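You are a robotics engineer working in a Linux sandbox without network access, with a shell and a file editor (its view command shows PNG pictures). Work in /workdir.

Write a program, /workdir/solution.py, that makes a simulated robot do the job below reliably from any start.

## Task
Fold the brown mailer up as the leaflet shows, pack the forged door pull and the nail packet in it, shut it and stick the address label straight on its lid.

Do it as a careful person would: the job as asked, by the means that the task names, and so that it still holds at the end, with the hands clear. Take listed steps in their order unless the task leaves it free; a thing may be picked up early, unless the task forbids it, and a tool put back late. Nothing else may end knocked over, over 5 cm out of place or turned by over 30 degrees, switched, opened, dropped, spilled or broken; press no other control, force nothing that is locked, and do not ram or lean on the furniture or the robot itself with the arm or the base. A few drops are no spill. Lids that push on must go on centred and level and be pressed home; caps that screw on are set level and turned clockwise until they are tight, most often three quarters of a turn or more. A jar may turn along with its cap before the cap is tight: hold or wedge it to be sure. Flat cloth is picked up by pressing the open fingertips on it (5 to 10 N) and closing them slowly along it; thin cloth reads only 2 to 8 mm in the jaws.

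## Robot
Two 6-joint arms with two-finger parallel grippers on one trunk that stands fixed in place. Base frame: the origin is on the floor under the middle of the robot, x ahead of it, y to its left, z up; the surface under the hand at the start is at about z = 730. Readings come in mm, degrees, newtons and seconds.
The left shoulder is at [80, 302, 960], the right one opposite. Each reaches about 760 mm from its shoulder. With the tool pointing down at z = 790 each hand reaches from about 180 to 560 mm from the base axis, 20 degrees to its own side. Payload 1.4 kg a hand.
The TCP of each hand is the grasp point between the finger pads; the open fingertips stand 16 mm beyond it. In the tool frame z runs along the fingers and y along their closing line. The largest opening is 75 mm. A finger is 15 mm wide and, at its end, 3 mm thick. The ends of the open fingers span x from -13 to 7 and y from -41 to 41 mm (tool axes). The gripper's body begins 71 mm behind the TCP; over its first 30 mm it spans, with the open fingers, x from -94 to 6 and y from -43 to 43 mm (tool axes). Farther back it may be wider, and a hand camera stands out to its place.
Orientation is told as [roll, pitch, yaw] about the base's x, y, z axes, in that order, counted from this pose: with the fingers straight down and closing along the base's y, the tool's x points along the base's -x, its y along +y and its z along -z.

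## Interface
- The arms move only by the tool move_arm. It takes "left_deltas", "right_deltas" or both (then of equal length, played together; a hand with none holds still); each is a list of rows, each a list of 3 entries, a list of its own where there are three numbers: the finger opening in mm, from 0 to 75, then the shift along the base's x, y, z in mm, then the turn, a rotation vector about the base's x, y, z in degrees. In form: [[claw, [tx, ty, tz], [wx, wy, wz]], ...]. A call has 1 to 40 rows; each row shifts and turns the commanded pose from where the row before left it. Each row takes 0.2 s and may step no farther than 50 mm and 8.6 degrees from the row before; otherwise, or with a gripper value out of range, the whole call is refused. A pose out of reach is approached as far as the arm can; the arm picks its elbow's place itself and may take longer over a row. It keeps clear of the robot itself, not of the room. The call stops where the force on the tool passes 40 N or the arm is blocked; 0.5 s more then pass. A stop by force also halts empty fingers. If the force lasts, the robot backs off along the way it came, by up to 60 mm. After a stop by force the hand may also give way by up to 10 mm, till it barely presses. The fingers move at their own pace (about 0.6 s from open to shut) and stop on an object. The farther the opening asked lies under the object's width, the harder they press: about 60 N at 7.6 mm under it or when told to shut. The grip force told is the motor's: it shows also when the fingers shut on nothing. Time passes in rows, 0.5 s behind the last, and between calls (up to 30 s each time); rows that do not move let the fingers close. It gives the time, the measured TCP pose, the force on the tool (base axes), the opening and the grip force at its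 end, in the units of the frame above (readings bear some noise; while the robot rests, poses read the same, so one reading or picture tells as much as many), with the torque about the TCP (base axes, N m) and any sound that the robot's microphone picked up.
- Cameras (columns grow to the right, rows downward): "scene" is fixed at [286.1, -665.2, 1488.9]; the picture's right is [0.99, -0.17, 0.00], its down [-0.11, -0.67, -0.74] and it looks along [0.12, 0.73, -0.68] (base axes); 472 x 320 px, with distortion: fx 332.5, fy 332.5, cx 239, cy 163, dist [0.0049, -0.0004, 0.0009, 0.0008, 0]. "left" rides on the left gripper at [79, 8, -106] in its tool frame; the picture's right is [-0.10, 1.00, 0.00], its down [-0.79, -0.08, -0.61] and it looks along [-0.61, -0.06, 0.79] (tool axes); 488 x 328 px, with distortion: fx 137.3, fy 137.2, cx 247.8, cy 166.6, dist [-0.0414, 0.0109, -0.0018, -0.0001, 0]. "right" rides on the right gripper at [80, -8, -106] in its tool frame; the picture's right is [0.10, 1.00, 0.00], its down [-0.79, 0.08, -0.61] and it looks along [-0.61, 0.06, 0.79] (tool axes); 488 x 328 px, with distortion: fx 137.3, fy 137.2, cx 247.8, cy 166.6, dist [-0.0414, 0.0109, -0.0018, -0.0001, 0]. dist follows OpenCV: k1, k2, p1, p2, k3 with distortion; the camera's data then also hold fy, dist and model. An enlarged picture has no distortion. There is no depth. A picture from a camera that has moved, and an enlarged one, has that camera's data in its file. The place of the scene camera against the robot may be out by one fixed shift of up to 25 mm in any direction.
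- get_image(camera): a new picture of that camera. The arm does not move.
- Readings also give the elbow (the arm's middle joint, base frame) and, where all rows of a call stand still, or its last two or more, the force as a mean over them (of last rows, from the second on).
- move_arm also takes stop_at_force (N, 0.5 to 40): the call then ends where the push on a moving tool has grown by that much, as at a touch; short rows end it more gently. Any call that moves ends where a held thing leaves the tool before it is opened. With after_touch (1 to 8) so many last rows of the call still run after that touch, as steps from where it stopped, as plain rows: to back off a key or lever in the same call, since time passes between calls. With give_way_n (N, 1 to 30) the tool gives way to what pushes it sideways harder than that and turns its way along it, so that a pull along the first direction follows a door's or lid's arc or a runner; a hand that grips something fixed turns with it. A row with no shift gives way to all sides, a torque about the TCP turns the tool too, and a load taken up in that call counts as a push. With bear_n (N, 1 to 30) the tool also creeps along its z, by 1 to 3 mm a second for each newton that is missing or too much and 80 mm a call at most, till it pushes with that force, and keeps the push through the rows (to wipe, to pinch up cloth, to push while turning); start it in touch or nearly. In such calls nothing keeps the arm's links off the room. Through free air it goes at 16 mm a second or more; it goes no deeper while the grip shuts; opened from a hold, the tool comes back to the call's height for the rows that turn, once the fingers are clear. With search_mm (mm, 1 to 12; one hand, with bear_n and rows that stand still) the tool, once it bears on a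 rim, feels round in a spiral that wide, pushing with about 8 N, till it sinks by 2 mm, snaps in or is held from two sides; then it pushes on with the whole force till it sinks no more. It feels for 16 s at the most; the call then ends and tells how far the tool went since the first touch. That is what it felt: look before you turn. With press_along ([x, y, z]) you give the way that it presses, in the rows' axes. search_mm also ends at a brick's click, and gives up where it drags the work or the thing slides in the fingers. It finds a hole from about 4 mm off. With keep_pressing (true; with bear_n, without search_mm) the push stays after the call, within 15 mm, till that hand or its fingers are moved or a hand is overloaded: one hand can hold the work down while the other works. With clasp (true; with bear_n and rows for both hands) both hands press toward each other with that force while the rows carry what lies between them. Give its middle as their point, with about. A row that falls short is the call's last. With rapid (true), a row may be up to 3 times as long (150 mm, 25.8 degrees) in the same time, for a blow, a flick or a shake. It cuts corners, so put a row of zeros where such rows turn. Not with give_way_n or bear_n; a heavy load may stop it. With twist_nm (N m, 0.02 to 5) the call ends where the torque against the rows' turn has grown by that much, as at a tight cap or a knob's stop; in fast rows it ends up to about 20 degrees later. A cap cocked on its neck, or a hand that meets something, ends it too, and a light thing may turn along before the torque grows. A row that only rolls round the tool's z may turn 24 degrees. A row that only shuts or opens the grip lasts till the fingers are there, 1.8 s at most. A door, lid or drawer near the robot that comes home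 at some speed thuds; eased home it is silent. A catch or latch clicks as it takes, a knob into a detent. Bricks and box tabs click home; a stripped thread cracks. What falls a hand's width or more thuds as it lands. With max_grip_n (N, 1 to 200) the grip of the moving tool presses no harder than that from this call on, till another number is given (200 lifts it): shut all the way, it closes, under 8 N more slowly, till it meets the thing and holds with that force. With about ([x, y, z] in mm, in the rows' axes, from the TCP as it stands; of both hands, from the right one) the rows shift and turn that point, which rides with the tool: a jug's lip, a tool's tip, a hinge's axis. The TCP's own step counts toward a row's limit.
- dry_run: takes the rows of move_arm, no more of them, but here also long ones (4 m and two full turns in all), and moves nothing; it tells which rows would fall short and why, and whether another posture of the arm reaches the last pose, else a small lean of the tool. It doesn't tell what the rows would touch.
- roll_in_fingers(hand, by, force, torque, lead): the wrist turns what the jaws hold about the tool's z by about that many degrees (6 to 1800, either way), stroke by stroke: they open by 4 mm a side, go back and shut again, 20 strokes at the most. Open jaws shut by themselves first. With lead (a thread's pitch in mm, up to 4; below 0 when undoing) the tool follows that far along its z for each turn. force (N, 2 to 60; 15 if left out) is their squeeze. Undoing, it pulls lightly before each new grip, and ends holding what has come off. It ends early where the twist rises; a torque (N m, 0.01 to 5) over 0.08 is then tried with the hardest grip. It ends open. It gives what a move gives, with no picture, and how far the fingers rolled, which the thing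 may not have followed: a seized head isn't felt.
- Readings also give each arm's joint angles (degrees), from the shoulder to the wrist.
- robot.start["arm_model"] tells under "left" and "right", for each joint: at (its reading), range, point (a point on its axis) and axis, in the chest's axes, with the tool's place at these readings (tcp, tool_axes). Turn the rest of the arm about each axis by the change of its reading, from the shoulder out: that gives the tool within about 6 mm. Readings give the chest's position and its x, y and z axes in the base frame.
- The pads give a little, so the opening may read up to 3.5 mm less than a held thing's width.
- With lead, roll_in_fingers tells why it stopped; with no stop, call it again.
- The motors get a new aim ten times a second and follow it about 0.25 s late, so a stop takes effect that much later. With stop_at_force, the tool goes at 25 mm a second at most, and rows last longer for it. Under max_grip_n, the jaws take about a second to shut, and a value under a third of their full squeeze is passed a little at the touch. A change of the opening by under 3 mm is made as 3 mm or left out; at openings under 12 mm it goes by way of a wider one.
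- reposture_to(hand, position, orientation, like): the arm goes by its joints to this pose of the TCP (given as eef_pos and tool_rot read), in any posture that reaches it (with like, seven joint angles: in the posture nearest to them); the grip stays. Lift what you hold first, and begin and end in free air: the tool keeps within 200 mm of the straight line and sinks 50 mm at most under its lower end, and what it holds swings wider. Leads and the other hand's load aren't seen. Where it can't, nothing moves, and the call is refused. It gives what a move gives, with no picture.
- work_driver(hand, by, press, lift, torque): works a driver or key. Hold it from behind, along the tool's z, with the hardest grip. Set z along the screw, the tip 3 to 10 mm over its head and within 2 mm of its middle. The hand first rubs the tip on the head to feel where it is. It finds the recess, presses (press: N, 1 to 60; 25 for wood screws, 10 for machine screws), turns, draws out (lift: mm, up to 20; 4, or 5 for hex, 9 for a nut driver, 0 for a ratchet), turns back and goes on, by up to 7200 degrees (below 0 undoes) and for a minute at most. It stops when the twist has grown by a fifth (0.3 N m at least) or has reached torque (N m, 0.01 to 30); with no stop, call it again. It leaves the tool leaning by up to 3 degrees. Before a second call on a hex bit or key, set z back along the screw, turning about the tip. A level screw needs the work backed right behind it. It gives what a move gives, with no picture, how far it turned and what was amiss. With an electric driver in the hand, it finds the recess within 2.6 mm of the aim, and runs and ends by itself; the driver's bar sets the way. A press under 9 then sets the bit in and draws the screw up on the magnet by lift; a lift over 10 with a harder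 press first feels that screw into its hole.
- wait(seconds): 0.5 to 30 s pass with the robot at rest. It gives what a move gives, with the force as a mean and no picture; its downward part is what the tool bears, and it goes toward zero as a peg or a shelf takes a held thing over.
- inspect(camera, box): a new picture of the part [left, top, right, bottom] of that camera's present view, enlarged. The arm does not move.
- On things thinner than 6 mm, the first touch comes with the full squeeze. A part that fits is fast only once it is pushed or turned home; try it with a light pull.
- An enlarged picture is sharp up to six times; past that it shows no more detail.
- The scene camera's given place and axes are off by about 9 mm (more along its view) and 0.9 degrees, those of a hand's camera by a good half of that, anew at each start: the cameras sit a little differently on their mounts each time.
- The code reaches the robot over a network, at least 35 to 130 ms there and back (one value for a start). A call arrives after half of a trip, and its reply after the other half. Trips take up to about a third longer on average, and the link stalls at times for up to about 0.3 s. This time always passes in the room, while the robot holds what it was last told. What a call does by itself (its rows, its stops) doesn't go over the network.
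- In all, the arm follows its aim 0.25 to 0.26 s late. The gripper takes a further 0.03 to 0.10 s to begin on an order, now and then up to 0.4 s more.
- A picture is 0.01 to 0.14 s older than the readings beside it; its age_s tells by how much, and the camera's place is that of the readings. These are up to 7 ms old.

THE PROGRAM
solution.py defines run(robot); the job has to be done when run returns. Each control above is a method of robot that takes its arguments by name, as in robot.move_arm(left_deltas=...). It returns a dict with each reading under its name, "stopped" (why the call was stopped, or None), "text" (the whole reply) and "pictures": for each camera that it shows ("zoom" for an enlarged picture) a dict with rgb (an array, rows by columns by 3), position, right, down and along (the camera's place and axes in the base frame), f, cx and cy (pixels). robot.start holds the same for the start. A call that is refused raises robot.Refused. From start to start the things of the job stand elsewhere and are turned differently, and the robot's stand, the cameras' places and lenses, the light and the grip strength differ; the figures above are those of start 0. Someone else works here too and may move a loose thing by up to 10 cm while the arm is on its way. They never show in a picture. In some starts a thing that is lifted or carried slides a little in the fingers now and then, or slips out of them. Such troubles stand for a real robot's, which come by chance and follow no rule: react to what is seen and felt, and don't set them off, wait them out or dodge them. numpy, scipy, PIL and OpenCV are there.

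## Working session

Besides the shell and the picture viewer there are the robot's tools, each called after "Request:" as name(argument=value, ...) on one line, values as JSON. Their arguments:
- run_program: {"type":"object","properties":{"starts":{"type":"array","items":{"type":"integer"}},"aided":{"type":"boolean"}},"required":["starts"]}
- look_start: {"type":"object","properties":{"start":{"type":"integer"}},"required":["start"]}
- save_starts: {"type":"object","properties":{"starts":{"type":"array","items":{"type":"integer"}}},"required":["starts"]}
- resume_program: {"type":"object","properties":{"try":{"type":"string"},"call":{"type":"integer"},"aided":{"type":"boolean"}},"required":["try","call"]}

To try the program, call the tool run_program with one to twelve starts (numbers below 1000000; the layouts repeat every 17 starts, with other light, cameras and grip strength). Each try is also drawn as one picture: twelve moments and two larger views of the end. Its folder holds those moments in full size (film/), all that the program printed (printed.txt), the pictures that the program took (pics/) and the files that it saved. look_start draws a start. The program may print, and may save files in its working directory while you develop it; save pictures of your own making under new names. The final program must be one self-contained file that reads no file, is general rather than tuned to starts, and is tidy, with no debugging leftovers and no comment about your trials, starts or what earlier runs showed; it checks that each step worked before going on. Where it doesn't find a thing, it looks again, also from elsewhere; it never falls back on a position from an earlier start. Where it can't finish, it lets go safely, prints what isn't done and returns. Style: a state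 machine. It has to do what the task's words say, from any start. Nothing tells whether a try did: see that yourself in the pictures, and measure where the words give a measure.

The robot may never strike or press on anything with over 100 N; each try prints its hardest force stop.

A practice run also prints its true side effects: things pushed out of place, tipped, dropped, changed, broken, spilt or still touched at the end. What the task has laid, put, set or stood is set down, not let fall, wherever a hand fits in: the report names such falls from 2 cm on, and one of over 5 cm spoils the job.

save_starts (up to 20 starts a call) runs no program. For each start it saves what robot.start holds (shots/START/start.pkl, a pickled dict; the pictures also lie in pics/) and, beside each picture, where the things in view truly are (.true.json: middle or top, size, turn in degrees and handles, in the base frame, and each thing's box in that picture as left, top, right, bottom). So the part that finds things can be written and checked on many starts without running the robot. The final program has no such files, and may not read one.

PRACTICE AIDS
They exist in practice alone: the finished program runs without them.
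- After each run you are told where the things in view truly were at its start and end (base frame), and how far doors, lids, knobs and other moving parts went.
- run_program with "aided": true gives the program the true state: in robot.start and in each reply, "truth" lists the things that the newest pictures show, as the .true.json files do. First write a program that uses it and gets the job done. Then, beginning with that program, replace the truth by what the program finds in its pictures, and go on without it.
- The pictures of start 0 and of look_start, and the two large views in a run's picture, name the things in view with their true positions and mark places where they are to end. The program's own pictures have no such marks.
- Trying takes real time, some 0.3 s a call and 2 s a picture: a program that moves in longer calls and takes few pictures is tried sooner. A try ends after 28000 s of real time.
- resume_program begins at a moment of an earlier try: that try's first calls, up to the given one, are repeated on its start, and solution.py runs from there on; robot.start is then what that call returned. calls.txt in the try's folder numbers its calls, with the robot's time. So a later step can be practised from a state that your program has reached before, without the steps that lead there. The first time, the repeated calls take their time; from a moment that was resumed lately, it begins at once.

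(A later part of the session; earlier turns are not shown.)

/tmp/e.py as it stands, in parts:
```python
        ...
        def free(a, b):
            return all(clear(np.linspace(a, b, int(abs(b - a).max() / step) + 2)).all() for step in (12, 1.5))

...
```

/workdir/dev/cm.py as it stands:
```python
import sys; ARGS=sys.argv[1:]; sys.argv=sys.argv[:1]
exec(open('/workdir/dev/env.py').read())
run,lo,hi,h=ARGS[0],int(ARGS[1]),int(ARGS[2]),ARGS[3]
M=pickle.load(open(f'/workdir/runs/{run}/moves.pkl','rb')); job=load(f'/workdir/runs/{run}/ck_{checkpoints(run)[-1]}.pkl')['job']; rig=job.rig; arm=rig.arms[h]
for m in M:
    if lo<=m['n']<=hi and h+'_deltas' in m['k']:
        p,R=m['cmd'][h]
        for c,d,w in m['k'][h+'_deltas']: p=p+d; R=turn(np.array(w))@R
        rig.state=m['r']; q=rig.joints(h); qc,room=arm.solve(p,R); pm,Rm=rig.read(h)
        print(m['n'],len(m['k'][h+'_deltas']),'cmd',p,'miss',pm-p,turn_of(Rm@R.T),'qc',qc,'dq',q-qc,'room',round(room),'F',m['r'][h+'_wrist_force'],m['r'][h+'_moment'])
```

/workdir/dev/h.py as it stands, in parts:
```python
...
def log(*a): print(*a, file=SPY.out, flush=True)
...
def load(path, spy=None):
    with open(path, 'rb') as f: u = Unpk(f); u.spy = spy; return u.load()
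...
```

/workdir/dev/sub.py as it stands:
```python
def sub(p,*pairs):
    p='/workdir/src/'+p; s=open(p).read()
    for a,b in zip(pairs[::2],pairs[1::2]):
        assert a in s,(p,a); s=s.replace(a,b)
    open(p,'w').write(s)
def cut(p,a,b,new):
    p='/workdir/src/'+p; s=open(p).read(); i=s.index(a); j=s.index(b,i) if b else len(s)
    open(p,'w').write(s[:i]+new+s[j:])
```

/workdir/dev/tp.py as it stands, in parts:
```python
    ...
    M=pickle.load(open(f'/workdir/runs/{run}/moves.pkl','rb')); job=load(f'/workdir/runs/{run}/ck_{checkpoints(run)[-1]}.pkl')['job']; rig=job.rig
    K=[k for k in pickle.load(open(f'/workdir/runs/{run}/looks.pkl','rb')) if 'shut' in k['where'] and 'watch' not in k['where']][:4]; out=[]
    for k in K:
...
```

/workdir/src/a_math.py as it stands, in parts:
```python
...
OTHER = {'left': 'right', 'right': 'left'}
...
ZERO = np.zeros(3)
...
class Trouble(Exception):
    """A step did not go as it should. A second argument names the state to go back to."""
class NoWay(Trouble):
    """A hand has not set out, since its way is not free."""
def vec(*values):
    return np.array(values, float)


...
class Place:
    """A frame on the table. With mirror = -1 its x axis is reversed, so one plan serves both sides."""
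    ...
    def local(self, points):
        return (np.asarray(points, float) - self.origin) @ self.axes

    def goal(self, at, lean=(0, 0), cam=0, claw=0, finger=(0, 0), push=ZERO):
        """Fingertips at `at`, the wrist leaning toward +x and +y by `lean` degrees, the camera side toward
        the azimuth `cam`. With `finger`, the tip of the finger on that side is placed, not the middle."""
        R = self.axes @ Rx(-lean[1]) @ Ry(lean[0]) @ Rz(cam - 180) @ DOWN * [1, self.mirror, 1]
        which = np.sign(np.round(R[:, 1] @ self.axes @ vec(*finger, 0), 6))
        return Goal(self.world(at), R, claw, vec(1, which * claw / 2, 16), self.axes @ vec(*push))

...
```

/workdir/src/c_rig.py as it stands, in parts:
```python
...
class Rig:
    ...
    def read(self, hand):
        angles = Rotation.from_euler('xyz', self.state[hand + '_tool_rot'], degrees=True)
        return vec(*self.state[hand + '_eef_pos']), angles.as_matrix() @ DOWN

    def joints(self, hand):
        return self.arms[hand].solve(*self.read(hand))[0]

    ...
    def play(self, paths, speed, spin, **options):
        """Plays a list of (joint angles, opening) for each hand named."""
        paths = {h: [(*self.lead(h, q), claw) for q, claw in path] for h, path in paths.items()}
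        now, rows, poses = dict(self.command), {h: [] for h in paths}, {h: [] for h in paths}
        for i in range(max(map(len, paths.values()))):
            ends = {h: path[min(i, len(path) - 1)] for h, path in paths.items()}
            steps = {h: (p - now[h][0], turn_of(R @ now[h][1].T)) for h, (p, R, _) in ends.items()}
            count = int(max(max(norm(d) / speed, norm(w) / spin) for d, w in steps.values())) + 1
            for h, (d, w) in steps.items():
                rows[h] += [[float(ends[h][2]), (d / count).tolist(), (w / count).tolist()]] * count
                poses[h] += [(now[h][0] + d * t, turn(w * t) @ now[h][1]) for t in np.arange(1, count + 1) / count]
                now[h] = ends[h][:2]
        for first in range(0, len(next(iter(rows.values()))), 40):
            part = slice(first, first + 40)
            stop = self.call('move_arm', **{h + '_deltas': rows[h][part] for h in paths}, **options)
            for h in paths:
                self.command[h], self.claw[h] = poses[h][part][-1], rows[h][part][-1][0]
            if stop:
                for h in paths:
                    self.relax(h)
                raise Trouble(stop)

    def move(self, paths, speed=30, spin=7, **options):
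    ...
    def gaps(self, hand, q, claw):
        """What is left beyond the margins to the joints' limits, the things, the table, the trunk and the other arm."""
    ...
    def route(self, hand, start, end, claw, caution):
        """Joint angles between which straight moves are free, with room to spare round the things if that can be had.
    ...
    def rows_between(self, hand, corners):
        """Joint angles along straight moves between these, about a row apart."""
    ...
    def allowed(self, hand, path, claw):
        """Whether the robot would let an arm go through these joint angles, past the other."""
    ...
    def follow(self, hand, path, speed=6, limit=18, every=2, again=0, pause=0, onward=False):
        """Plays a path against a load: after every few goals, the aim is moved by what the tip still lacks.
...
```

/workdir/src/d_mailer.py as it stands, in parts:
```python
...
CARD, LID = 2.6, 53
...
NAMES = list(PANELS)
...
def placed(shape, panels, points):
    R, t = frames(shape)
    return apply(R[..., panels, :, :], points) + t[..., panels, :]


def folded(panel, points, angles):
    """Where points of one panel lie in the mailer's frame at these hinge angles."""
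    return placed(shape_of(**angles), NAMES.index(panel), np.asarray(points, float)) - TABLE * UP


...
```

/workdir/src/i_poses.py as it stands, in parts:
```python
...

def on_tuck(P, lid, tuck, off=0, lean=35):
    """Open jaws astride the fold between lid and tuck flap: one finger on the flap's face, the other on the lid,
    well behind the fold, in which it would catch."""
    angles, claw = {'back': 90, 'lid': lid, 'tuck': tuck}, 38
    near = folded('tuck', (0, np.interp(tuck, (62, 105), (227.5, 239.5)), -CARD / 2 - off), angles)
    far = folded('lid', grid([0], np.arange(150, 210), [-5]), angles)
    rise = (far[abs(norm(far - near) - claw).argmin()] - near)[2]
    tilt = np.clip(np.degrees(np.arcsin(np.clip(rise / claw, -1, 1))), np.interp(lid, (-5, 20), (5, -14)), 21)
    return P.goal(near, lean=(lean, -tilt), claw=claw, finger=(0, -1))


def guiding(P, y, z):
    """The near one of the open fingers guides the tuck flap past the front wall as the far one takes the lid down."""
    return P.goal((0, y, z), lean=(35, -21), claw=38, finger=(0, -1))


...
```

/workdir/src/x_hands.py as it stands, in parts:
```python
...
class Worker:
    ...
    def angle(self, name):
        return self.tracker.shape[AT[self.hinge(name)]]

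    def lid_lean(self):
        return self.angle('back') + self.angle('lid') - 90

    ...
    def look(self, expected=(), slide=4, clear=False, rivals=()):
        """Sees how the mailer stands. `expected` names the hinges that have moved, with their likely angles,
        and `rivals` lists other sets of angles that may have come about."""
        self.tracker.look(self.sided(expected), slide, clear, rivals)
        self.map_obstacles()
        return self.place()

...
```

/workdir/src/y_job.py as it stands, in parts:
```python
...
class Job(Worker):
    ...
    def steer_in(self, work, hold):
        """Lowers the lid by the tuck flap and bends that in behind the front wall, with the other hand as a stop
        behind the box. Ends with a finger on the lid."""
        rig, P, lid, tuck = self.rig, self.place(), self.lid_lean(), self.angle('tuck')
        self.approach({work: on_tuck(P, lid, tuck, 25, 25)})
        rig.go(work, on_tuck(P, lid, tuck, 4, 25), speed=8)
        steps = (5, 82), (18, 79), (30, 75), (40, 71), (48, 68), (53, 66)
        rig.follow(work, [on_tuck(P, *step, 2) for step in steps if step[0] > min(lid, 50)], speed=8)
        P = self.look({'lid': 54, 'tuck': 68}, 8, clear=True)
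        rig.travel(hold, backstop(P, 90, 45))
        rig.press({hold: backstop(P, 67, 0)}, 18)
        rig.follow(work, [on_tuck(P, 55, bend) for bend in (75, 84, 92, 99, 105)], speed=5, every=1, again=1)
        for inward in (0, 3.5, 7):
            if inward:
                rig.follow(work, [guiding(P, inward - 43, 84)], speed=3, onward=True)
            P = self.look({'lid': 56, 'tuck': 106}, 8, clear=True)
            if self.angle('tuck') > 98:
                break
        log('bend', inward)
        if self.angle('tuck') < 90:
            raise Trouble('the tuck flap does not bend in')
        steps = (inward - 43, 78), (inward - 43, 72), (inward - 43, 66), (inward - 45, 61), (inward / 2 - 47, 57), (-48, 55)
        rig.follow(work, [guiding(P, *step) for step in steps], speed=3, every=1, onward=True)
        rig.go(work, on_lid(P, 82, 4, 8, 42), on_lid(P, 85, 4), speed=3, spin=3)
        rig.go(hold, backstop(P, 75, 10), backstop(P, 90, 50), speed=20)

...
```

```bash
cd /workdir && export OMP_NUM_THREADS=1; sed -i "s/if 'shut' in k\['where'\] and 'watch' not in k\['where'\]/if 'steer_in' in k['where'] and 'watch' not in k['where']/" dev/tp.py; python3 dev/tp.py 097_start31 097_start37 097_start21 097_start27 097_start28 097_start30 097_start36 097_start41 097_start46 097_start18 2>&1 | tail -12; sed -n 135,239p src/c_rig.py
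```

```text
start31 (53,62) tip[-52 108] r21 n4 far3 | (64,92) tip[-49  81] r15 n1 far9 | (65,95) tip[-48  80] r15 n-0 far9 | (65,95) tip[-47  80] r15 n-0 far9
start37 (48,66) tip[-49 110] r23 n1 far2 | (54,99) tip[-44  85] r29 n-2 far2 | (52,112) tip[-37  85] r30 n-2 far4
start21 (49,71) tip[-49 109] r23 n3 far2 | (55,107) tip[-42  84] r28 n0 far4
start27 (51,68) tip[-49 107] r21 n2 far3 | (56,99) tip[-45  84] r26 n-1 far4
start28 (51,72) tip[-49 108] r20 n4 far3 | (56,105) tip[-45  85] r26 n2 far5
start30 (50,64) tip[-49 109] r22 n2 far3 | (56,100) tip[-47  83] r28 n1 far2
start36 (50,68) tip[-50 109] r22 n3 far2 | (56,102) tip[-45  84] r27 n1 far3
start41 (49,72) tip[-48 110] r22 n3 far3 | (55,101) tip[-46  84] r27 n0 far3
start46 (49,70) tip[-50 109] r25 n3 far0 | (55,106) tip[-44  84] r27 n2 far3
start18 (51,69) tip[-50 108] r21 n3 far3 | (51,71) tip[-49 109] r20 n4 far3 | (56,102) tip[-45  84] r27 n1 far4
(49, 77, 3) [-45. 111.] [ -7. 112.]; (53, 87) [-47.  97.] [-10. 107.]; (56, 97) [-46.  87.] [-11. 100.]; (57, 105) [-44.  81.] [-9. 95.]; (58, 114) [-40.  78.] [-5. 92.]; (61, 117) [-40.  73.] [-4. 87.]; (66, 118) [-41.  65.] [-5. 78.]; (72, 113) [-44.  55.] [-9. 68.];     def detour(self, hand, start, end, claw, vias, margins, growths):
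        """A free way over two of these vias at most, or None. From a tight start or end the gaps need only grow
        by so many millimetres a degree."""
        ends = np.stack([start, end])
        least = self.gaps(hand, ends, claw) - margins - 1.5

        def clear(q):
            away = norm(q[:, None] - ends)[..., None]
            return (self.gaps(hand, q, claw) - margins >= np.minimum(0, (least + growths * away).min(1))).all(-1)

        def free(a, b):
            return all(clear(np.linspace(a, b, int(abs(b - a).max() / step) + 2)).all() for step in (12, 1.5))

        if free(start, end):
            return [start, end]
        vias, reached = vias[clear(vias)], ([], [])
        for via in vias[np.argsort(norm(vias - start) + norm(vias - end))]:
            first, last = free(start, via), free(via, end)
            if first and last:
                return [start, via, end]
            if first or last:
                for other in sorted(reached[int(first)], key=lambda q: norm(q - via))[:2]:
                    if free(via, other):
                        return [start, via, other, end] if first else [start, other, via, end]
                reached[int(last)].append(via)
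        return None

    def rows_between(self, hand, corners):
        """Joint angles along straight moves between these, about a row apart."""
        path = []
        for a, b in zip(corners, corners[1:]):
            q = np.linspace(a, b, 120)
            p, R = self.arms[hand].forward(q)[:2]
            rows = np.maximum(norm(np.diff(p, axis=0)) / 40, norm(turn_of(R[1:] @ inverse(R[:-1]))) / 7).cumsum()
            marks = np.searchsorted(rows, np.linspace(0, rows[-1], int(rows[-1]) + 2)[1:] - 1e-9) + 1
            path += [q[k] for k in [*marks, marks[-1]]]
        return path

    def allowed(self, hand, path, claw):
        """Whether the robot would let an arm go through these joint angles, past the other."""
        p, R = self.arms[hand].forward(np.array(path[::-1 - len(path) // 40][::-1]))[:2]
        p, R = np.r_[[self.command[hand][0]], p], np.r_[[self.command[hand][1]], R]
        rows = [[float(claw), d.tolist(), w.tolist()] for d, w in zip(np.diff(p, axis=0), turn_of(R[1:] @ inverse(R[:-1])))]
        try:
            return 'other arm' not in self.robot.dry_run(**{hand + '_deltas': rows})['text']
        except self.robot.Refused:
            return True

    def travel(self, hand, goal):
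        """Goes to a goal by a way that keeps clear of everything."""
        arm = self.arms[hand]
        end = arm.reading(goal)
        if arm.room(end) < 0:
            raise Trouble(f'a pose is out of the {hand} hand\'s reach')
        claw = max(goal.claw, self.width(hand))
        if self.gaps(hand, end[None], claw)[0, -1] < -30:
            raise NoWay(f'the {OTHER[hand]} arm is in the way')
        for caution in (0, 20, 45):
            path = self.rows_between(hand, self.route(hand, self.joints(hand), end, claw, caution))
            if self.gaps(hand, np.array(path), claw)[:, -1].min() > 45 or self.allowed(hand, path, goal.claw):
                break
            log('guard', hand, caution)
        else:
            raise NoWay(f'the {OTHER[hand]} arm is in the way')
        self.goal[hand], self.in_air[hand] = goal, True
        self.play({hand: [(q, goal.claw) for q in path + path[-1:] * 2]}, 49, 8.5)
        self.droop[hand] = self.droop[hand] + self.joints(hand) - end
        if abs(self.droop[hand]).max() > MOST_DROOP:
            self.droop[hand] = np.zeros(6)
            self.command[hand] = arm.forward(self.joints(hand) + LAG * self.slack[hand])[:2]

    def follow(self, hand, path, speed=6, limit=18, every=2, again=0, pause=0, onward=False):
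        """Plays a path against a load: after every few goals, the aim is moved by what the tip still lacks.
        A path that goes onward from the last one keeps what that had gathered."""
        bias = self.bias[hand] if onward else ZERO
        for first in [*range(0, len(path), every), *[len(path)] * again]:
            part = path[first:first + every] or path[-1:]
            self.go(hand, *[goal.shifted(bias) for goal in part], speed=speed)
            if pause:
                self.wait(pause)
            self.bias[hand] = bias
            bias = bias + 0.75 * (part[-1].p - self.tip(hand))
            bias = bias * min(1, limit / max(norm(bias), 1e-6))

    def press(self, goals, force):
        """Sets hands down at their goals till they bear on what is there with about this force."""
        self.move({h: [goal.shifted(9 * UP)] for h, goal in goals.items()}, speed=15)
        free, push = {h: np.clip(self.force(h)[2], -3, 4) for h in goals}, dict.fromkeys(goals, 0.4 * force)
        while max(push.values()) < force + 36:
            self.move({h: [goal._replace(push=-push[h] * UP)] for h, goal in goals.items()}, speed=4)
            lack = {h: force + free[h] - self.force(h)[2] for h in goals}
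            if max(lack.values()) < 2.5:
                return
            push = {h: push[h] + 0.75 * lack[h] for h in goals}
        raise Trouble('no surface under the fingers')

    def grip(self, hand, claw):
        self.goal[hand] = self.goal[hand]._replace(claw=claw)
        self.claw[hand] = claw
        if self.call('move_arm', **{hand + '_deltas': [[float(claw), [0, 0, 0], [0, 0, 0]]] * 2}):
            self.relax(hand)
        return self.width(hand)

    def wait(self, seconds):
        self.call('wait', seconds=seconds)
```

```bash
cd /workdir && export OMP_NUM_THREADS=1; python3 - <<'E'
exec(open('/workdir/dev/sub.py').read())
sub('i_poses.py','''def on_tuck(P, lid, tuck, off=0, lean=35):
    """Open jaws astride the fold between lid and tuck flap: one finger on the flap's face, the other on the lid,
    well behind the fold, in which it would catch."""
    angles, claw = {'back': 90, 'lid': lid, 'tuck': tuck}, 38
    near = folded('tuck', (0, np.interp(tuck, (62, 105), (227.5, 239.5)), -CARD / 2 - off), angles)
''','''def on_tuck(P, lid, tuck, off=0, lean=35, claw=38):
    """Open jaws astride the fold between lid and tuck flap: one finger on the flap's face, the other on the lid,
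    well behind the fold, in which it would catch. Wider jaws reach farther out on the flap."""
    angles, radius = {'back': 90, 'lid': lid, 'tuck': tuck}, np.interp(tuck + 3 * (claw - 38), (62, 105), (18, 30))
    near = folded('tuck', (0, 209.5 + radius, -CARD / 2 - off), angles)
''')
sub('y_job.py','''        rig.follow(work, [on_tuck(P, 55, bend) for bend in (75, 84, 92, 99, 105)], speed=5, every=1, again=1)
        for inward in (0, 3.5, 7):
            if inward:
                rig.follow(work, [guiding(P, inward - 43, 84)], speed=3, onward=True)
            P = self.look({'lid': 56, 'tuck': 106}, 8, clear=True)
            if self.angle('tuck') > 98:
                break
        log('bend', inward)
        if self.angle('tuck') < 90:
            raise Trouble('the tuck flap does not bend in')
''','''        rig.follow(work, [on_tuck(P, 54, 60, 1, claw=53), *[on_tuck(P, 55, 105 - 9 * k, claw=38 + 3 * k) for k in range(4, -1, -1)]],
                   speed=5, every=1, again=1)
        for inward in (0, 3.5, 7):
            if inward:
                z = 84 + np.clip(1.5 * (self.lid_lean() - 57), 0, 3 * inward)
                rig.follow(work, [guiding(P, inward / 2 - 45, z), guiding(P, inward - 43, z)], speed=3, every=1, onward=True)
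            P = self.look({'lid': 56, 'tuck': 106}, 8, clear=True)
            edge = P.local(placed(self.tracker.shape, NAMES.index('tuck'), vec(0, 253, 0)))[1]
            log('bend', inward, edge)
            if edge > -52.5:
                break
        if edge < -56:
            raise Trouble('the tuck flap does not bend in')
''')
E
cat > /tmp/t.py <<'E'
exec(open('/workdir/dev/env.py').read())
P=Place(ZERO,0)
for g in [on_tuck(P,53,66,2),on_tuck(P,54,60,1,claw=53),*[on_tuck(P,55,105-9*k,claw=38+3*k) for k in range(4,-1,-1)],guiding(P,-43,84)]:
    print(g.claw,P.local(g.p)[1:].round(),P.local(g.p+g.R@(g.tip*[0,-2,0]))[1:].round(),end='; ')
for a in ((56,99),(55,107),(54,99),(66,92)): print(a,folded('tuck',(0,253,0),dict(back=90,lid=a[0],tuck=a[1]))[1:].round())
E
TRUTH=0 ./b 097_start31 709 | tail -3; python3 /tmp/t.py; grep -B6 -A3 TROUBLE runs/097_start18/trace.txt | cut -c1-200
```

```text
undefined T0 in save
undefined T0 in run
38 [-48. 109.] [-10. 107.]; 53 [-59. 104.] [ -6. 102.]; 50 [-57.  97.] [ -7. 102.]; 47 [-54.  93.] [ -8. 102.]; 44 [-51.  89.] [ -9. 103.]; 41 [-47.  87.] [ -9. 101.]; 38 [-43.  84.] [-8. 98.]; 38 [-43.  84.] [-8. 98.]; (56, 99) [-51.  71.]
(55, 107) [-45.  71.]
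(54, 99) [-50.  75.]
(66, 92) [-58.  54.]
180 343s move_arm step:779/raise_lid:429 lF[-2 -1  1] g50.0 rF[ 3 -3 16] g0.0  
181 344s move_arm step:779/raise_lid:429 lF[-2 -2  2] g50.0 rF[ 2 -4 25] g0.0  
182 345s move_arm step:779/raise_lid:429 lF[-2 -1  0] g50.0 rF[-1 -8 27] g0.0  
183 347s move_arm step:779/raise_lid:430 lF[0 1 1] g50.0 rF[ 0 -6 26] g0.0  
184 349s move_arm step:779/raise_lid:432 lF[1 3 1] g2.0 rF[ 1 -6 25] g0.0  
185 350s move_arm step:779/raise_lid:435 lF[ 0 -2  3] g2.0 rF[-3 -3  3] g0.0  stopped in row 5 (right hand): the force on the tool passed its limit at 40 N (the readings are from after the stop); the 
TROUBLE raise_lid Trouble('stopped in row 5 (right hand): the force on the tool passed its limit at 40 N (the readings are from after the stop); the commanded pose is now the measured one')
186 351s move_arm step:784/let_go:90 lF[ 0 -1 -2] g20.0 rF[-3 -3  4] g0.0  
187 352s move_arm step:784/let_go:90 lF[ 0 -1 -2] g20.0 rF[ 3  2 -3] g0.0  
188 354s move_arm step:784/let_go:94 lF[-1 -2 -1] g20.0 rF[ 0  0 -3] g0.0  
--
706 1499s move_arm shut:624/steer_in:639 lF[ 8 -3  0] g38.0 rF[ 1  2 -1] g75.0  
707 1502s move_arm shut:624/steer_in:641 lF[-6  3  0] g38.0 rF[1 2 0] g75.0  
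708 1504s move_arm shut:624/steer_in:641 lF[7 0 1] g38.0 rF[1 1 0] g75.0  
709 1505s move_arm shut:624/steer_in:641 lF[ 4 -1  2] g38.0 rF[ 0  1 -1] g75.0  
#712 steer_in (383,40,-90) fr90 ba92 li51 tu69 fe+90 be+90 w+94 o+90 t+81 i+98 fe-90 be-90 w-95 o-90 t-81 i-98 ERR [ 1.  -1.1 -0.2] 0.68 
714 1515s move_arm shut:624/steer_in:643 lF[3 0 1] g38.0 rF[-9 -6 -3] g0.0  
TROUBLE shut Trouble('right hand out of reach, approached as far as the arm can')
715 1517s move_arm step:784/let_go:90 lF[ 6 -2  0] g56.0 rF[-8 -4 -1] g0.0  
716 1518s move_arm step:784/let_go:94 lF[-1 -1 -3] g56.0 rF[-8 -4 -1] g0.0  
717 1520s move_arm step:784/let_go:90 lF[ 0 -1 -3] g56.0 rF[-10  -5  -1] g0.0  
```

```bash
cd /workdir && export OMP_NUM_THREADS=1; python3 - <<'E'
import pickle
M=pickle.load(open('/workdir/runs/097_start18/moves.pkl','rb'))
for m in M:
    if m['n']==714: print(m['r']['text'][:900] if 'text' in m['r'] else {k:v for k,v in m['r'].items() if 'reach' in k})
E
python3 dev/cm.py 097_start18 713 735 right | cut -c1-200; for r in runs/097_*; do grep -h "raise_lid:435" $r/trace.txt | head -1 | grep -oE "[lr]F\[[^]]*\] g0.0" | tr '\n' ' '; done; sed -n 1,135p src/b_arm.py | grep -n -A12 "def room\|def reading"
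```

```text
{'right hand out of reach, approached as far as the arm can': 'row 11 (row 11: the arm would meet the other arm; short by 28.0 mm and 5.0 degrees)'}
714 17 cmd [461.2  38.5 788. ] miss [ 33.8 -47.  133.4] [ -6.3 -15.8 -14.7] qc [ 32.3  64.8  51.6  52.9  53.7 -50.3] dq [ -1.6 -22.6  10.6  -2.7  17.    9.3] room 19 F [-8.9, -5.6, -2.6] [-0.03, -0.04
717 2 cmd [494.2  -2.4 919.5] miss [0.1 1.4 0.8] [-0.  -0.2  0.4] qc [ 31.3  43.   61.3  50.3  70.4 -41.2] dq [ 0.2  0.1 -0.4  0.2  0.  -0.3] room 31 F [-10.2, -5.1, -1.4] [-0.04, -0.09, -0.05]
719 18 cmd [339.4 -39.5 932.3] miss [-4.9  4.2 -4.6] [0.4 0.  1.3] qc [ 31.1   8.4 112.8  33.5  75.   56.7] dq [ 0.7  0.2  1.1 -1.3 -0.5 -0.3] room 54 F [5.6, 2.2, 0.4] [-0.01, 0.08, 0.07]
725 16 cmd [ 324.  -520.   981.2] miss [-2.3  2.4 -4.1] [-0.1  0.8  0.3] qc [ -42.5   19.7   80.2   86.1   70.1 -101.1] dq [ 0.4 -0.3  1.3 -0.5  0.6  0.1] room 2 F [-4.2, 4.9, -3.7] [-0.04, 0.02, -0.0
734 20 cmd [470.4  36.6 795.5] miss [-3.   1.9 -1.3] [-0.3 -0.1  1.3] qc [ 31.6  64.2  51.2  52.1  53.6 -49.5] dq [ 0.4  0.5 -0.8  1.1  0.1 -1.2] room 19 F [-10.8, -5.6, 0.9] [-0.1, -0.03, 0.04]
735 4 cmd [444.7  30.2 757.8] miss [-7.4  2.1 -4.7] [-0.2  1.6  1.4] qc [ 32.8  60.6  67.1  39.5  54.8 -47.5] dq [ 0.4  1.3 -1.4  2.1 -0.8 -1. ] room 38 F [8.9, 3.4, -3.8] [0.03, 0.06, 0.03]
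rF[-3 -3  3] g0.0 rF[ 0 -3 25] g0.0 rF[ 1 -4 25] g0.0 rF[ 2 -2 26] g0.0 lF[ 0  2 24] g0.0 rF[ 1 -3 24] g0.0 rF[ 1 -3 22] g0.0 rF[ 1 -2 25] g0.0 rF[ 2 -2 25] g0.0 rF[ 2 -3 24] g0.0 rF[ 0 -2 24] g0.0 81:    def room(self, q):
82-        return np.minimum(q - self.range[:, 0], self.range[:, 1] - q).min(-1)
83-
84-    def cover(self, q, claw):
85-        """Centres of the balls that cover the gripper, the wrist and the forearm's end."""
86-        p, R, _, P = self.forward(q)
87-        wrist, knuckle = p + R @ self.wrist, P[..., 3, :]
88-        back = unit(P[..., 2, :] - knuckle)
89-        links = [wrist, wrist + 70 * unit(P[..., 4, :] - wrist), *[knuckle + k * back for k in (-9, 70, 130)]]
90-        gripper = GRIPPER[:, :3] + GRIPPER[:, 4:] * vec(0, claw / 2, 0)
91-        return np.concatenate([p[..., None, :] + gripper @ inverse(R), np.stack(links, -2)], -2)
92-
93-    def torques(self, q, load=ZERO):
--
125:    def reading(self, goal):
126-        """The joint angles to aim at for a goal. A hand that would come too near the trunk leans away about its tip."""
127-        p, R = self.aimed(goal)
128-        balls = self.cover(self.solve(p, R)[0], goal.claw)
129-        lack = np.where(balls[:, 0] < 230, 4 + RADII - in_bounds(balls), 0)
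130-        if lack.max() > 0:
131-            away = np.cross(balls[lack.argmax()] - goal.p, (1, 0, 0))
132-            p, R = self.aimed(goal._replace(R=about(unit(away), min(12, np.degrees(lack.max() / norm(away)))) @ goal.R))
133-        q = self.solve(p, R)[0]
134-        _, _, A, P = self.forward(q)
135-        return q + np.degrees(dot(A, np.cross(p + R @ goal.tip - P, goal.push / 1000)) / JOINT_STIFFNESS)
```

Request:
resume_program(try="097_start31", call=709, aided=true)

```text
start 31: the program ran to its end; ended at 1636 s after 128 calls; force stops 0; side effects: none; picture: runs/098_start31/film.png
truly, at the start (base frame, mm): brown mailer middle [369.0, 156.0, 731.0], turned 27.0 degrees; forged door pull middle [553.0, 464.0, 744.0], turned -70.0 degrees; brown mailer inside top [367.0, 160.0, 733.0], turned 27.0 degrees; nail packet middle [312.0, 448.0, 739.0], turned -19.0 degrees; address label middle [395.0, -119.0, 805.0], turned -87.0 degrees; brown mailer left front ear middle [307.0, 37.0, 731.0], turned to -0.0 degrees (shut 90.0, open 0.0); brown mailer left wall top middle [241.0, 91.0, 731.0], turned to -0.0 degrees (shut 90.0, open 0.0); brown mailer left inner wall middle [216.0, 79.0, 731.0], turned to -0.0 degrees (shut 90.0, open 0.0); brown mailer left outer wall middle [267.0, 105.0, 731.0], turned to -0.0 degrees (shut 90.0, open 0.0); brown mailer front wall middle [405.0, 86.0, 731.0], turned to 0.0 degrees (shut 90.0, open 0.0); label feeder middle [456.0, -115.0, 767.0], turned -87.0 degrees; brown mailer left back ear middle [237.0, 177.0, 731.0], turned to 0.0 degrees (shut 90.0, open 0.0); brown mailer lid middle [297.0, 297.0, 731.0], turned to -0.0 degrees (shut 90.0, open 0.0); brown mailer tuck flap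 middle [264.0, 363.0, 731.0], turned to -0.0 degrees (shut 90.0, open 0.0); brown mailer left lid wing middle [212.0, 254.0, 731.0], turned to 0.0 degrees (shut 90.0, open 0.0); brown mailer back wall middle [332.0, 227.0, 731.0], turned to -0.0 degrees (shut 90.0, open 0.0)
truly, at the end (base frame, mm): brown mailer middle [362.0, 65.0, 731.0], turned -93.0 degrees; brown mailer inside top [366.0, 64.0, 733.0], turned -93.0 degrees; address label middle [363.0, 63.0, 782.0], turned -91.0 degrees; brown mailer lid middle [363.0, 64.0, 780.0], turned to 91.5 degrees (shut 90.0, open 0.0); brown mailer front wall middle [308.0, 68.0, 757.0], turned to 89.4 degrees (shut 90.0, open 0.0); brown mailer tuck flap middle [311.0, 67.0, 756.0], turned to 88.0 degrees (shut 90.0, open 0.0); brown mailer right wall top middle [357.0, -21.0, 783.0], turned to 80.6 degrees (shut 90.0, open 0.0); brown mailer left wall top middle [367.0, 150.0, 783.0], turned to 81.2 degrees (shut 90.0, open 0.0); brown mailer right lid wing middle [358.0, -10.0, 762.0], turned to 96.3 degrees (shut 90.0, open 0.0); brown mailer left lid wing middle [366.0, 139.0, 762.0], turned to 97.4 degrees (shut 90.0, open 0.0); brown mailer right inner wall middle [357.0, -17.0, 759.0], turned to 98.5 degrees (shut 90.0, open 0.0); brown mailer left inner wall middle [366.0, 146.0, 759.0], turned to 97.9 degrees (shut 90.0, open 0.0); brown mailer left front ear middle [336.0, 151.0, 756.0], turned to 89.5 degrees (shut 90.0, open 0.0); brown mailer back wall middle [415.0, 61.0, 757.0], turned to 91.0 degrees (shut 90.0, open 0.0); brown mailer right outer wall middle [357.0, -24.0, 757.0], turned to 89.5 degrees (shut 90.0, open 0.0); brown mailer left outer wall middle [367.0, 153.0, 757.0], turned to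 89.5 degrees (shut 90.0, open 0.0)
truly, parts that move: brown mailer left front ear turns from 90 (shut) to 0 (open) degrees: -0 at the start, -71.4 to 154.6 on the way, 89.5 at the end; brown mailer left wall top turns from 90 (shut) to 0 (open) degrees: -0 at the start, -0.1 to 99.4 on the way, 81.2 at the end; brown mailer left inner wall turns from 90 (shut) to 0 (open) degrees: -0 at the start, -0 to 103.1 on the way, 97.9 at the end; brown mailer left outer wall turns from 90 (shut) to 0 (open) degrees: -0 at the start, -0.9 to 90.5 on the way, 89.5 at the end; brown mailer front wall turns from 90 (shut) to 0 (open) degrees: 0 at the start, 0 to 158.6 on the way, 89.4 at the end; brown mailer left back ear turns from 90 (shut) to 0 (open) degrees: 0 at the start, -69.1 to 140.3 on the way, 89.5 at the end; brown mailer lid turns from 90 (shut) to 0 (open) degrees: -0 at the start, -29.8 to 91.5 on the way, 91.5 at the end; brown mailer tuck flap turns from 90 (shut) to 0 (open) degrees: -0 at the start, -3.9 to 119.3 on the way, 88 at the end
done @837 cpu 66 wall 371
```

```bash
cd /workdir && export OMP_NUM_THREADS=1; ./sh 098_start31; python3 dev/tp.py 098_start31 | head -1; sed -n 1,80p src/b_arm.py | sed -n '1,30p'
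```

```text
#712 watch (440,131,-92) li-5 tu54 ERR [-0.9 0.7 0.5] 0.77 ;#715 watch (440,131,-92) li-5 tu54 ERR [-0.8 0.8 0.5] 0.75 ;#731 watch (362,68,-92) li-5 tu54 ERR [0.8 0.4 0.5] 0.76 ;#741 steer_in (363,68,-92) li53 tu61 ERR [-0.3 1.1 0.6] 0.60 ;#756 steer_in (362,68,-92) li60 tu104 ERR [0.9 1.1 0.3] 0.64 ;bend 0 -49.77195127536251;#774 watch (357,65,-93) li91 tu104 ERR [0.9 0.9 0.9] 0.76 tuck:-16 ;
start31 (53,61) tip[-53 108] r21 n4 far3 | (60,104) tip[-45  82] r21 n1 far6


# ---------------------------------------------------------------- arms

JOINTS = [0, 1, 3, 4, 5, 6]
JOINT_STIFFNESS = vec(250, 300, 300, 30, 25, 9)     # of the motors, N m per radian
LAG = vec(0.07, 0.25, 0.2, 0.45, 0.55, 0.5)         # by which friction makes each joint trail, degrees
MOST_DROOP = 2.5                                    # a joint that rests farther off has been given another aim
FLEX = vec(0.05, 0.05, 0.15, 0.35, 0.35, 0.35)      # behind the encoders, degrees per N m
# An arm's errors: joint offsets, sag under its weight, play, and the shift and turn of its root and its camera.
OFFSET, SAG, PLAY, ROOT, MOUNT = (slice(first, first + 6) for first in range(0, 30, 6))
USUAL_ERRORS = np.r_[0, -1, 0.5, 0.2, -0.3, -0.3, 0, 0.08, 0.12, 0.36, 0.11, 0.1, 0, 0, 0, 0.08, 0.06, 0.7,
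                     9, 0, -1, 0, -0.1, 0, np.zeros(6)]
ERROR_SPREAD = np.r_[0.9, 0.9, 0.9, 2.2, 2.2, 2.2, 0.01, 0.05, 0.1, 0.15, 0.15, 0.2, 0.01, 0.01, 0.01, 0.1, 0.1, 0.4,
                     7, 6, 3, 0.15, 0.15, 0.4, 5, 5, 5, 0.5, 0.5, 0.5]
# Balls that cover the gripper: centre in the tool frame, radius, and the side to which they open.
GRIPPER = vec(*[(*ball, side) for side in (1, -1) for ball in (
    (1, 0, 12, 5), (-5, 0, -6, 12), (-15, 0, -28, 20), (-30, 0, -52, 24), (-70, 0, -56, 18))],
    *[(x, y, -84, 15, 0) for x in (-8, -44, -80) for y in (29, -29)],
    (-43, 0, -115, 32, 0), (35, 0, -125, 10, 0), (86, 0, -122, 19, 0))
RADII = np.r_[GRIPPER[:, 3], 34, 33, 50, 33, 26]


def in_bounds(points):
    """About how far points lie from the room that the robot keeps free round its trunk, and from the bench's ends."""
    x, y, z = np.moveaxis(points, -1, 0)
    return np.minimum(np.max([x - 165, abs(y) - 430, z - 960], 0), 665 - abs(y))


class Arm:
```

```bash
cd /workdir && export OMP_NUM_THREADS=1; python3 - <<'E'
exec(open('/workdir/dev/sub.py').read())
sub('c_rig.py','''        for caution in (0, 20, 45):
            path = self.rows_between(hand, self.route(hand, self.joints(hand), end, claw, caution))
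            if self.gaps(hand, np.array(path), claw)[:, -1].min() > 45 or self.allowed(hand, path, goal.claw):
                break
            log('guard', hand, caution)
        else:
            raise NoWay(f'the {OTHER[hand]} arm is in the way')
        self.goal[hand], self.in_air[hand] = goal, True
        self.play({hand: [(q, goal.claw) for q in path + path[-1:] * 2]}, 49, 8.5)
''','''        for caution in (0, 20, 45):
            path = self.rows_between(hand, self.route(hand, self.joints(hand), end, claw, caution))
            if self.gaps(hand, np.array(path), claw)[:, -1].min() > 45 or self.allowed(hand, path, goal.claw):
                self.goal[hand], self.in_air[hand] = goal, True
                with suppress(OutOfReach):
                    self.play({hand: [(q, goal.claw) for q in path + path[-1:] * 2]}, 49, 8.5)
                    break
            log('guard', hand, caution)
        else:
            raise NoWay(f'the {OTHER[hand]} arm is in the way')
''','''                raise Trouble(stop)
''','''                raise (OutOfReach if 'out of reach' in stop else Trouble)(stop)
''')
E
grep -n -A4 "^class Trouble\|^class NoWay" src/a_math.py
```

```text
23:class Trouble(Exception):
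24-    """A step did not go as it should. A second argument names the state to go back to."""
25-
26-
27:class NoWay(Trouble):
28-    """A hand has not set out, since its way is not free."""
29-
30-
31-def vec(*values):
```

```bash
cd /workdir && export OMP_NUM_THREADS=1; python3 - <<'E'
exec(open('/workdir/dev/sub.py').read())
sub('a_math.py','''    """A hand has not set out, since its way is not free."""
''','''    """A hand's way is not free."""


class OutOfReach(Trouble):
    """The robot has ended a move short of its goal."""
''')
E
TRUTH=0 ./b | tail -3
```

```text
undefined T0 in save
undefined T0 in run
```

Request:
run_program(starts=[55,47,53,45,50,51,39,40,42,43,49,48], aided=true)

```text
start 55: the program ran to its end; ended at 1571 s after 773 calls; force stops 0; side effects: none; picture: runs/099_start55/film.png
truly, at the start (base frame, mm): brown mailer middle [369.0, 26.0, 731.0], turned 23.0 degrees; forged door pull middle [490.0, 333.0, 744.0], turned 137.0 degrees; brown mailer inside top [367.0, 29.0, 733.0], turned 23.0 degrees; nail packet middle [337.0, 338.0, 739.0], turned -90.0 degrees; address label middle [462.0, -334.0, 805.0], turned -55.0 degrees; brown mailer tuck flap middle [278.0, 239.0, 731.0], turned to -0.0 degrees (shut 90.0, open 0.0); brown mailer right lid wing middle [394.0, 209.0, 731.0], turned to 0.0 degrees (shut 90.0, open 0.0); brown mailer lid middle [307.0, 170.0, 731.0], turned to -0.0 degrees (shut 90.0, open 0.0); brown mailer left outer wall middle [264.0, -19.0, 731.0], turned to -0.0 degrees (shut 90.0, open 0.0); brown mailer left wall top middle [238.0, -31.0, 731.0], turned to 0.0 degrees (shut 90.0, open 0.0); brown mailer left front ear middle [300.0, -89.0, 731.0], turned to -0.0 degrees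 (shut 90.0, open 0.0); brown mailer left inner wall middle [212.0, -42.0, 731.0], turned to 0.0 degrees (shut 90.0, open 0.0); brown mailer right back ear middle [438.0, 140.0, 731.0], turned to 0.0 degrees (shut 90.0, open 0.0); brown mailer left back ear middle [239.0, 55.0, 731.0], turned to 0.0 degrees (shut 90.0, open 0.0); brown mailer back wall middle [338.0, 99.0, 731.0], turned to -0.0 degrees (shut 90.0, open 0.0); brown mailer front wall middle [400.0, -47.0, 731.0], turned to 0.0 degrees (shut 90.0, open 0.0)
truly, at the end (base frame, mm): brown mailer middle [369.0, 47.0, 731.0], turned -90.0 degrees; forged door pull middle [346.0, 45.0, 747.0], turned 90.0 degrees; brown mailer inside top [373.0, 47.0, 733.0], turned -90.0 degrees; address label middle [371.0, 47.0, 782.0], turned -89.0 degrees; brown mailer lid middle [370.0, 47.0, 780.0], turned to 91.5 degrees (shut 90.0, open 0.0); brown mailer front wall middle [315.0, 47.0, 757.0], turned to 89.4 degrees (shut 90.0, open 0.0); brown mailer tuck flap middle [318.0, 47.0, 756.0], turned to 88.0 degrees (shut 90.0, open 0.0); brown mailer left wall top middle [369.0, 132.0, 783.0], turned to 80.4 degrees (shut 90.0, open 0.0); brown mailer right wall top middle [369.0, -39.0, 783.0], turned to 80.8 degrees (shut 90.0, open 0.0); brown mailer left lid wing middle [370.0, 122.0, 762.0], turned to 96.3 degrees (shut 90.0, open 0.0); brown mailer right lid wing middle [369.0, -29.0, 762.0], turned to 95.2 degrees (shut 90.0, open 0.0); brown mailer left inner wall middle [369.0, 128.0, 759.0], turned to 98.7 degrees (shut 90.0, open 0.0); brown mailer left front ear middle [339.0, 132.0, 756.0], turned to 89.5 degrees (shut 90.0, open 0.0); brown mailer right inner wall middle [369.0, -35.0, 759.0], turned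 to 98.3 degrees (shut 90.0, open 0.0); brown mailer back wall middle [423.0, 47.0, 757.0], turned to 91.0 degrees (shut 90.0, open 0.0); brown mailer left outer wall middle [369.0, 135.0, 757.0], turned to 89.5 degrees (shut 90.0, open 0.0)
truly, parts that move: brown mailer tuck flap turns from 90 (shut) to 0 (open) degrees: -0 at the start, -5.4 to 113.5 on the way, 88 at the end; brown mailer right lid wing turns from 90 (shut) to 0 (open) degrees: 0 at the start, -0.1 to 163.7 on the way, 95.2 at the end; brown mailer lid turns from 90 (shut) to 0 (open) degrees: -0 at the start, -26 to 91.5 on the way, 91.5 at the end; brown mailer left outer wall turns from 90 (shut) to 0 (open) degrees: -0 at the start, -0 to 90.5 on the way, 89.5 at the end; brown mailer left wall top turns from 90 (shut) to 0 (open) degrees: 0 at the start, 0 to 96.5 on the way, 80.4 at the end; brown mailer left front ear turns from 90 (shut) to 0 (open) degrees: -0 at the start, -69.8 to 148.7 on the way, 89.5 at the end; brown mailer left inner wall turns from 90 (shut) to 0 (open) degrees: 0 at the start, 0 to 108.6 on the way, 98.7 at the end; brown mailer right back ear turns from 90 (shut) to 0 (open) degrees: 0 at the start, -40.7 to 140 on the way, 89.5 at the end
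done @773 cpu 411 wall 2989

start 47: the program ran to its end; ended at 1572 s after 795 calls; force stops 0; side effects: none; picture: runs/099_start47/film.png
truly, at the start (base frame, mm): brown mailer middle [439.0, 127.0, 731.0], turned 141.0 degrees; forged door pull middle [475.0, 286.0, 744.0], turned -7.0 degrees; brown mailer inside top [437.0, 123.0, 733.0], turned 141.0 degrees; nail packet middle [590.0, 365.0, 739.0], turned -127.0 degrees; address label middle [559.0, -180.0, 805.0], turned -87.0 degrees; brown mailer tuck flap middle [293.0, -54.0, 731.0], turned to -0.0 degrees (shut 90.0, open 0.0); brown mailer lid middle [340.0, 4.0, 731.0], turned to -0.0 degrees (shut 90.0, open 0.0); brown mailer right lid wing middle [265.0, 63.0, 731.0], turned to 0.0 degrees (shut 90.0, open 0.0); brown mailer left lid wing middle [414.0, -57.0, 731.0], turned to 0.0 degrees (shut 90.0, open 0.0); brown mailer back wall middle [389.0, 65.0, 731.0], turned to -0.0 degrees (shut 90.0, open 0.0); brown mailer right back ear middle [306.0, 134.0, 731.0], turned to 0.0 degrees (shut 90.0, open 0.0); brown mailer left back ear middle [474.0, -2.0, 731.0], turned to 0.0 degrees (shut 90.0, open 0.0); brown mailer right outer wall middle [350.0, 198.0, 731.0], turned to -0.0 degrees (shut 90.0, open 0.0); brown mailer left outer wall middle [528.0, 55.0, 731.0], turned to -0.0 degrees (shut 90.0, open 0.0); brown mailer right wall top middle [328.0, 216.0, 731.0], turned to 0.0 degrees (shut 90.0, open 0.0); brown mailer left wall top middle [550.0, 37.0, 731.0], turned to 0.0 degrees (shut 90.0, open 0.0)
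truly, at the end (base frame, mm): brown mailer middle [380.0, 59.0, 731.0], turned -90.0 degrees; forged door pull middle [358.0, 56.0, 747.0], turned -89.0 degrees; brown mailer inside top [384.0, 59.0, 733.0], turned -90.0 degrees; address label middle [380.0, 59.0, 782.0], turned -88.0 degrees; brown mailer lid middle [380.0, 59.0, 780.0], turned to 91.5 degrees (shut 90.0, open 0.0); brown mailer front wall middle [325.0, 59.0, 757.0], turned to 89.4 degrees (shut 90.0, open 0.0); brown mailer tuck flap middle [329.0, 58.0, 756.0], turned to 88.0 degrees (shut 90.0, open 0.0); brown mailer right wall top middle [380.0, -27.0, 783.0], turned to 80.6 degrees (shut 90.0, open 0.0); brown mailer left wall top middle [380.0, 144.0, 783.0], turned to 81.1 degrees (shut 90.0, open 0.0); brown mailer right lid wing middle [380.0, -16.0, 762.0], turned to 96.3 degrees (shut 90.0, open 0.0); brown mailer left lid wing middle [380.0, 134.0, 762.0], turned to 94.9 degrees (shut 90.0, open 0.0); brown mailer right inner wall middle [380.0, -23.0, 759.0], turned to 98.5 degrees (shut 90.0, open 0.0); brown mailer left inner wall middle [380.0, 140.0, 759.0], turned to 98.0 degrees (shut 90.0, open 0.0); brown mailer right front ear middle [349.0, -27.0, 756.0], turned to 89.5 degrees (shut 90.0, open 0.0); brown mailer back wall middle [433.0, 58.0, 757.0], turned to 91.0 degrees (shut 90.0, open 0.0); brown mailer right outer wall middle [380.0, -30.0, 757.0], turned to 89.5 degrees (shut 90.0, open 0.0)
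truly, parts that move: brown mailer tuck flap turns from 90 (shut) to 0 (open) degrees: -0 at the start, -3.6 to 114.1 on the way, 88 at the end; brown mailer lid turns from 90 (shut) to 0 (open) degrees: -0 at the start, -25.4 to 91.5 on the way, 91.5 at the end; brown mailer right lid wing turns from 90 (shut) to 0 (open) degrees: 0 at the start, -0.4 to 165 on the way, 96.3 at the end; brown mailer left lid wing turns from 90 (shut) to 0 (open) degrees: 0 at the start, -1.4 to 163.9 on the way, 94.9 at the end; brown mailer back wall turns from 90 (shut) to 0 (open) degrees: -0 at the start, -0.3 to 154 on the way, 91 at the end; brown mailer right back ear turns from 90 (shut) to 0 (open) degrees: 0 at the start, -51.1 to 138.6 on the way, 89.5 at the end; brown mailer left back ear turns from 90 (shut) to 0 (open) degrees: 0 at the start, -51.1 to 137.2 on the way, 89.5 at the end; brown mailer right outer wall turns from 90 (shut) to 0 (open) degrees: -0 at the start, -0.1 to 90.5 on the way, 89.5 at the end
done @795 cpu 301 wall 2863

start 53: the program ran to its end; ended at 1796 s after 846 calls; force stops 0; side effects: none; picture: runs/099_start53/film.png
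truly, at the start (base frame, mm): brown mailer middle [252.0, -9.0, 731.0], turned -93.0 degrees; forged door pull middle [330.0, 336.0, 744.0], turned -174.0 degrees; brown mailer inside top [256.0, -10.0, 733.0], turned -93.0 degrees; nail packet middle [375.0, 252.0, 739.0], turned 37.0 degrees; address label middle [425.0, -362.0, 805.0], turned -61.0 degrees; brown mailer right outer wall middle [246.0, -123.0, 731.0], turned to -0.0 degrees (shut 90.0, open 0.0); brown mailer back wall middle [331.0, -13.0, 731.0], turned to -0.0 degrees (shut 90.0, open 0.0); brown mailer right back ear middle [324.0, -122.0, 731.0], turned to 0.0 degrees (shut 90.0, open 0.0); brown mailer right wall top middle [245.0, -152.0, 731.0], turned to 0.0 degrees (shut 90.0, open 0.0); brown mailer left inner wall middle [260.0, 161.0, 731.0], turned to 0.0 degrees (shut 90.0, open 0.0); brown mailer left back ear middle [335.0, 95.0, 731.0], turned to 0.0 degrees (shut 90.0, open 0.0); brown mailer front wall middle [173.0, -6.0, 731.0], turned to 0.0 degrees (shut 90.0, open 0.0); brown mailer left lid wing middle [415.0, 78.0, 731.0], turned to 0.0 degrees (shut 90.0, open 0.0); brown mailer right front ear middle [168.0, -114.0, 731.0], turned to -0.0 degrees (shut 90.0, open 0.0); brown mailer right inner wall middle [243.0, -180.0, 731.0], turned to 0.0 degrees (shut 90.0, open 0.0); brown mailer left wall top middle [259.0, 133.0, 731.0], turned to 0.0 degrees (shut 90.0, open 0.0)
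truly, at the end (base frame, mm): brown mailer middle [377.0, 38.0, 731.0], turned -91.0 degrees; forged door pull middle [346.0, 50.0, 747.0], turned 88.0 degrees; brown mailer inside top [381.0, 38.0, 733.0], turned -91.0 degrees; nail packet middle [391.0, 59.0, 742.0], turned -94.0 degrees; address label middle [374.0, 36.0, 782.0], turned -90.0 degrees; brown mailer lid middle [377.0, 38.0, 780.0], turned to 91.5 degrees (shut 90.0, open 0.0); brown mailer front wall middle [322.0, 39.0, 757.0], turned to 89.4 degrees (shut 90.0, open 0.0); brown mailer tuck flap middle [325.0, 39.0, 756.0], turned to 88.0 degrees (shut 90.0, open 0.0); brown mailer right wall top middle [375.0, -47.0, 783.0], turned to 87.2 degrees (shut 90.0, open 0.0); brown mailer left wall top middle [378.0, 123.0, 782.0], turned to 91.4 degrees (shut 90.0, open 0.0); brown mailer right lid wing middle [376.0, -38.0, 762.0], turned to 94.7 degrees (shut 90.0, open 0.0); brown mailer left lid wing middle [378.0, 113.0, 762.0], turned to 97.3 degrees (shut 90.0, open 0.0); brown mailer right inner wall middle [375.0, -43.0, 758.0], turned to 92.0 degrees (shut 90.0, open 0.0); brown mailer left front ear middle [347.0, 124.0, 756.0], turned to 89.5 degrees (shut 90.0, open 0.0); brown mailer left inner wall middle [378.0, 119.0, 757.0], turned to 87.8 degrees (shut 90.0, open 0.0); brown mailer back wall middle [430.0, 37.0, 757.0], turned to 91.0 degrees (shut 90.0, open 0.0)
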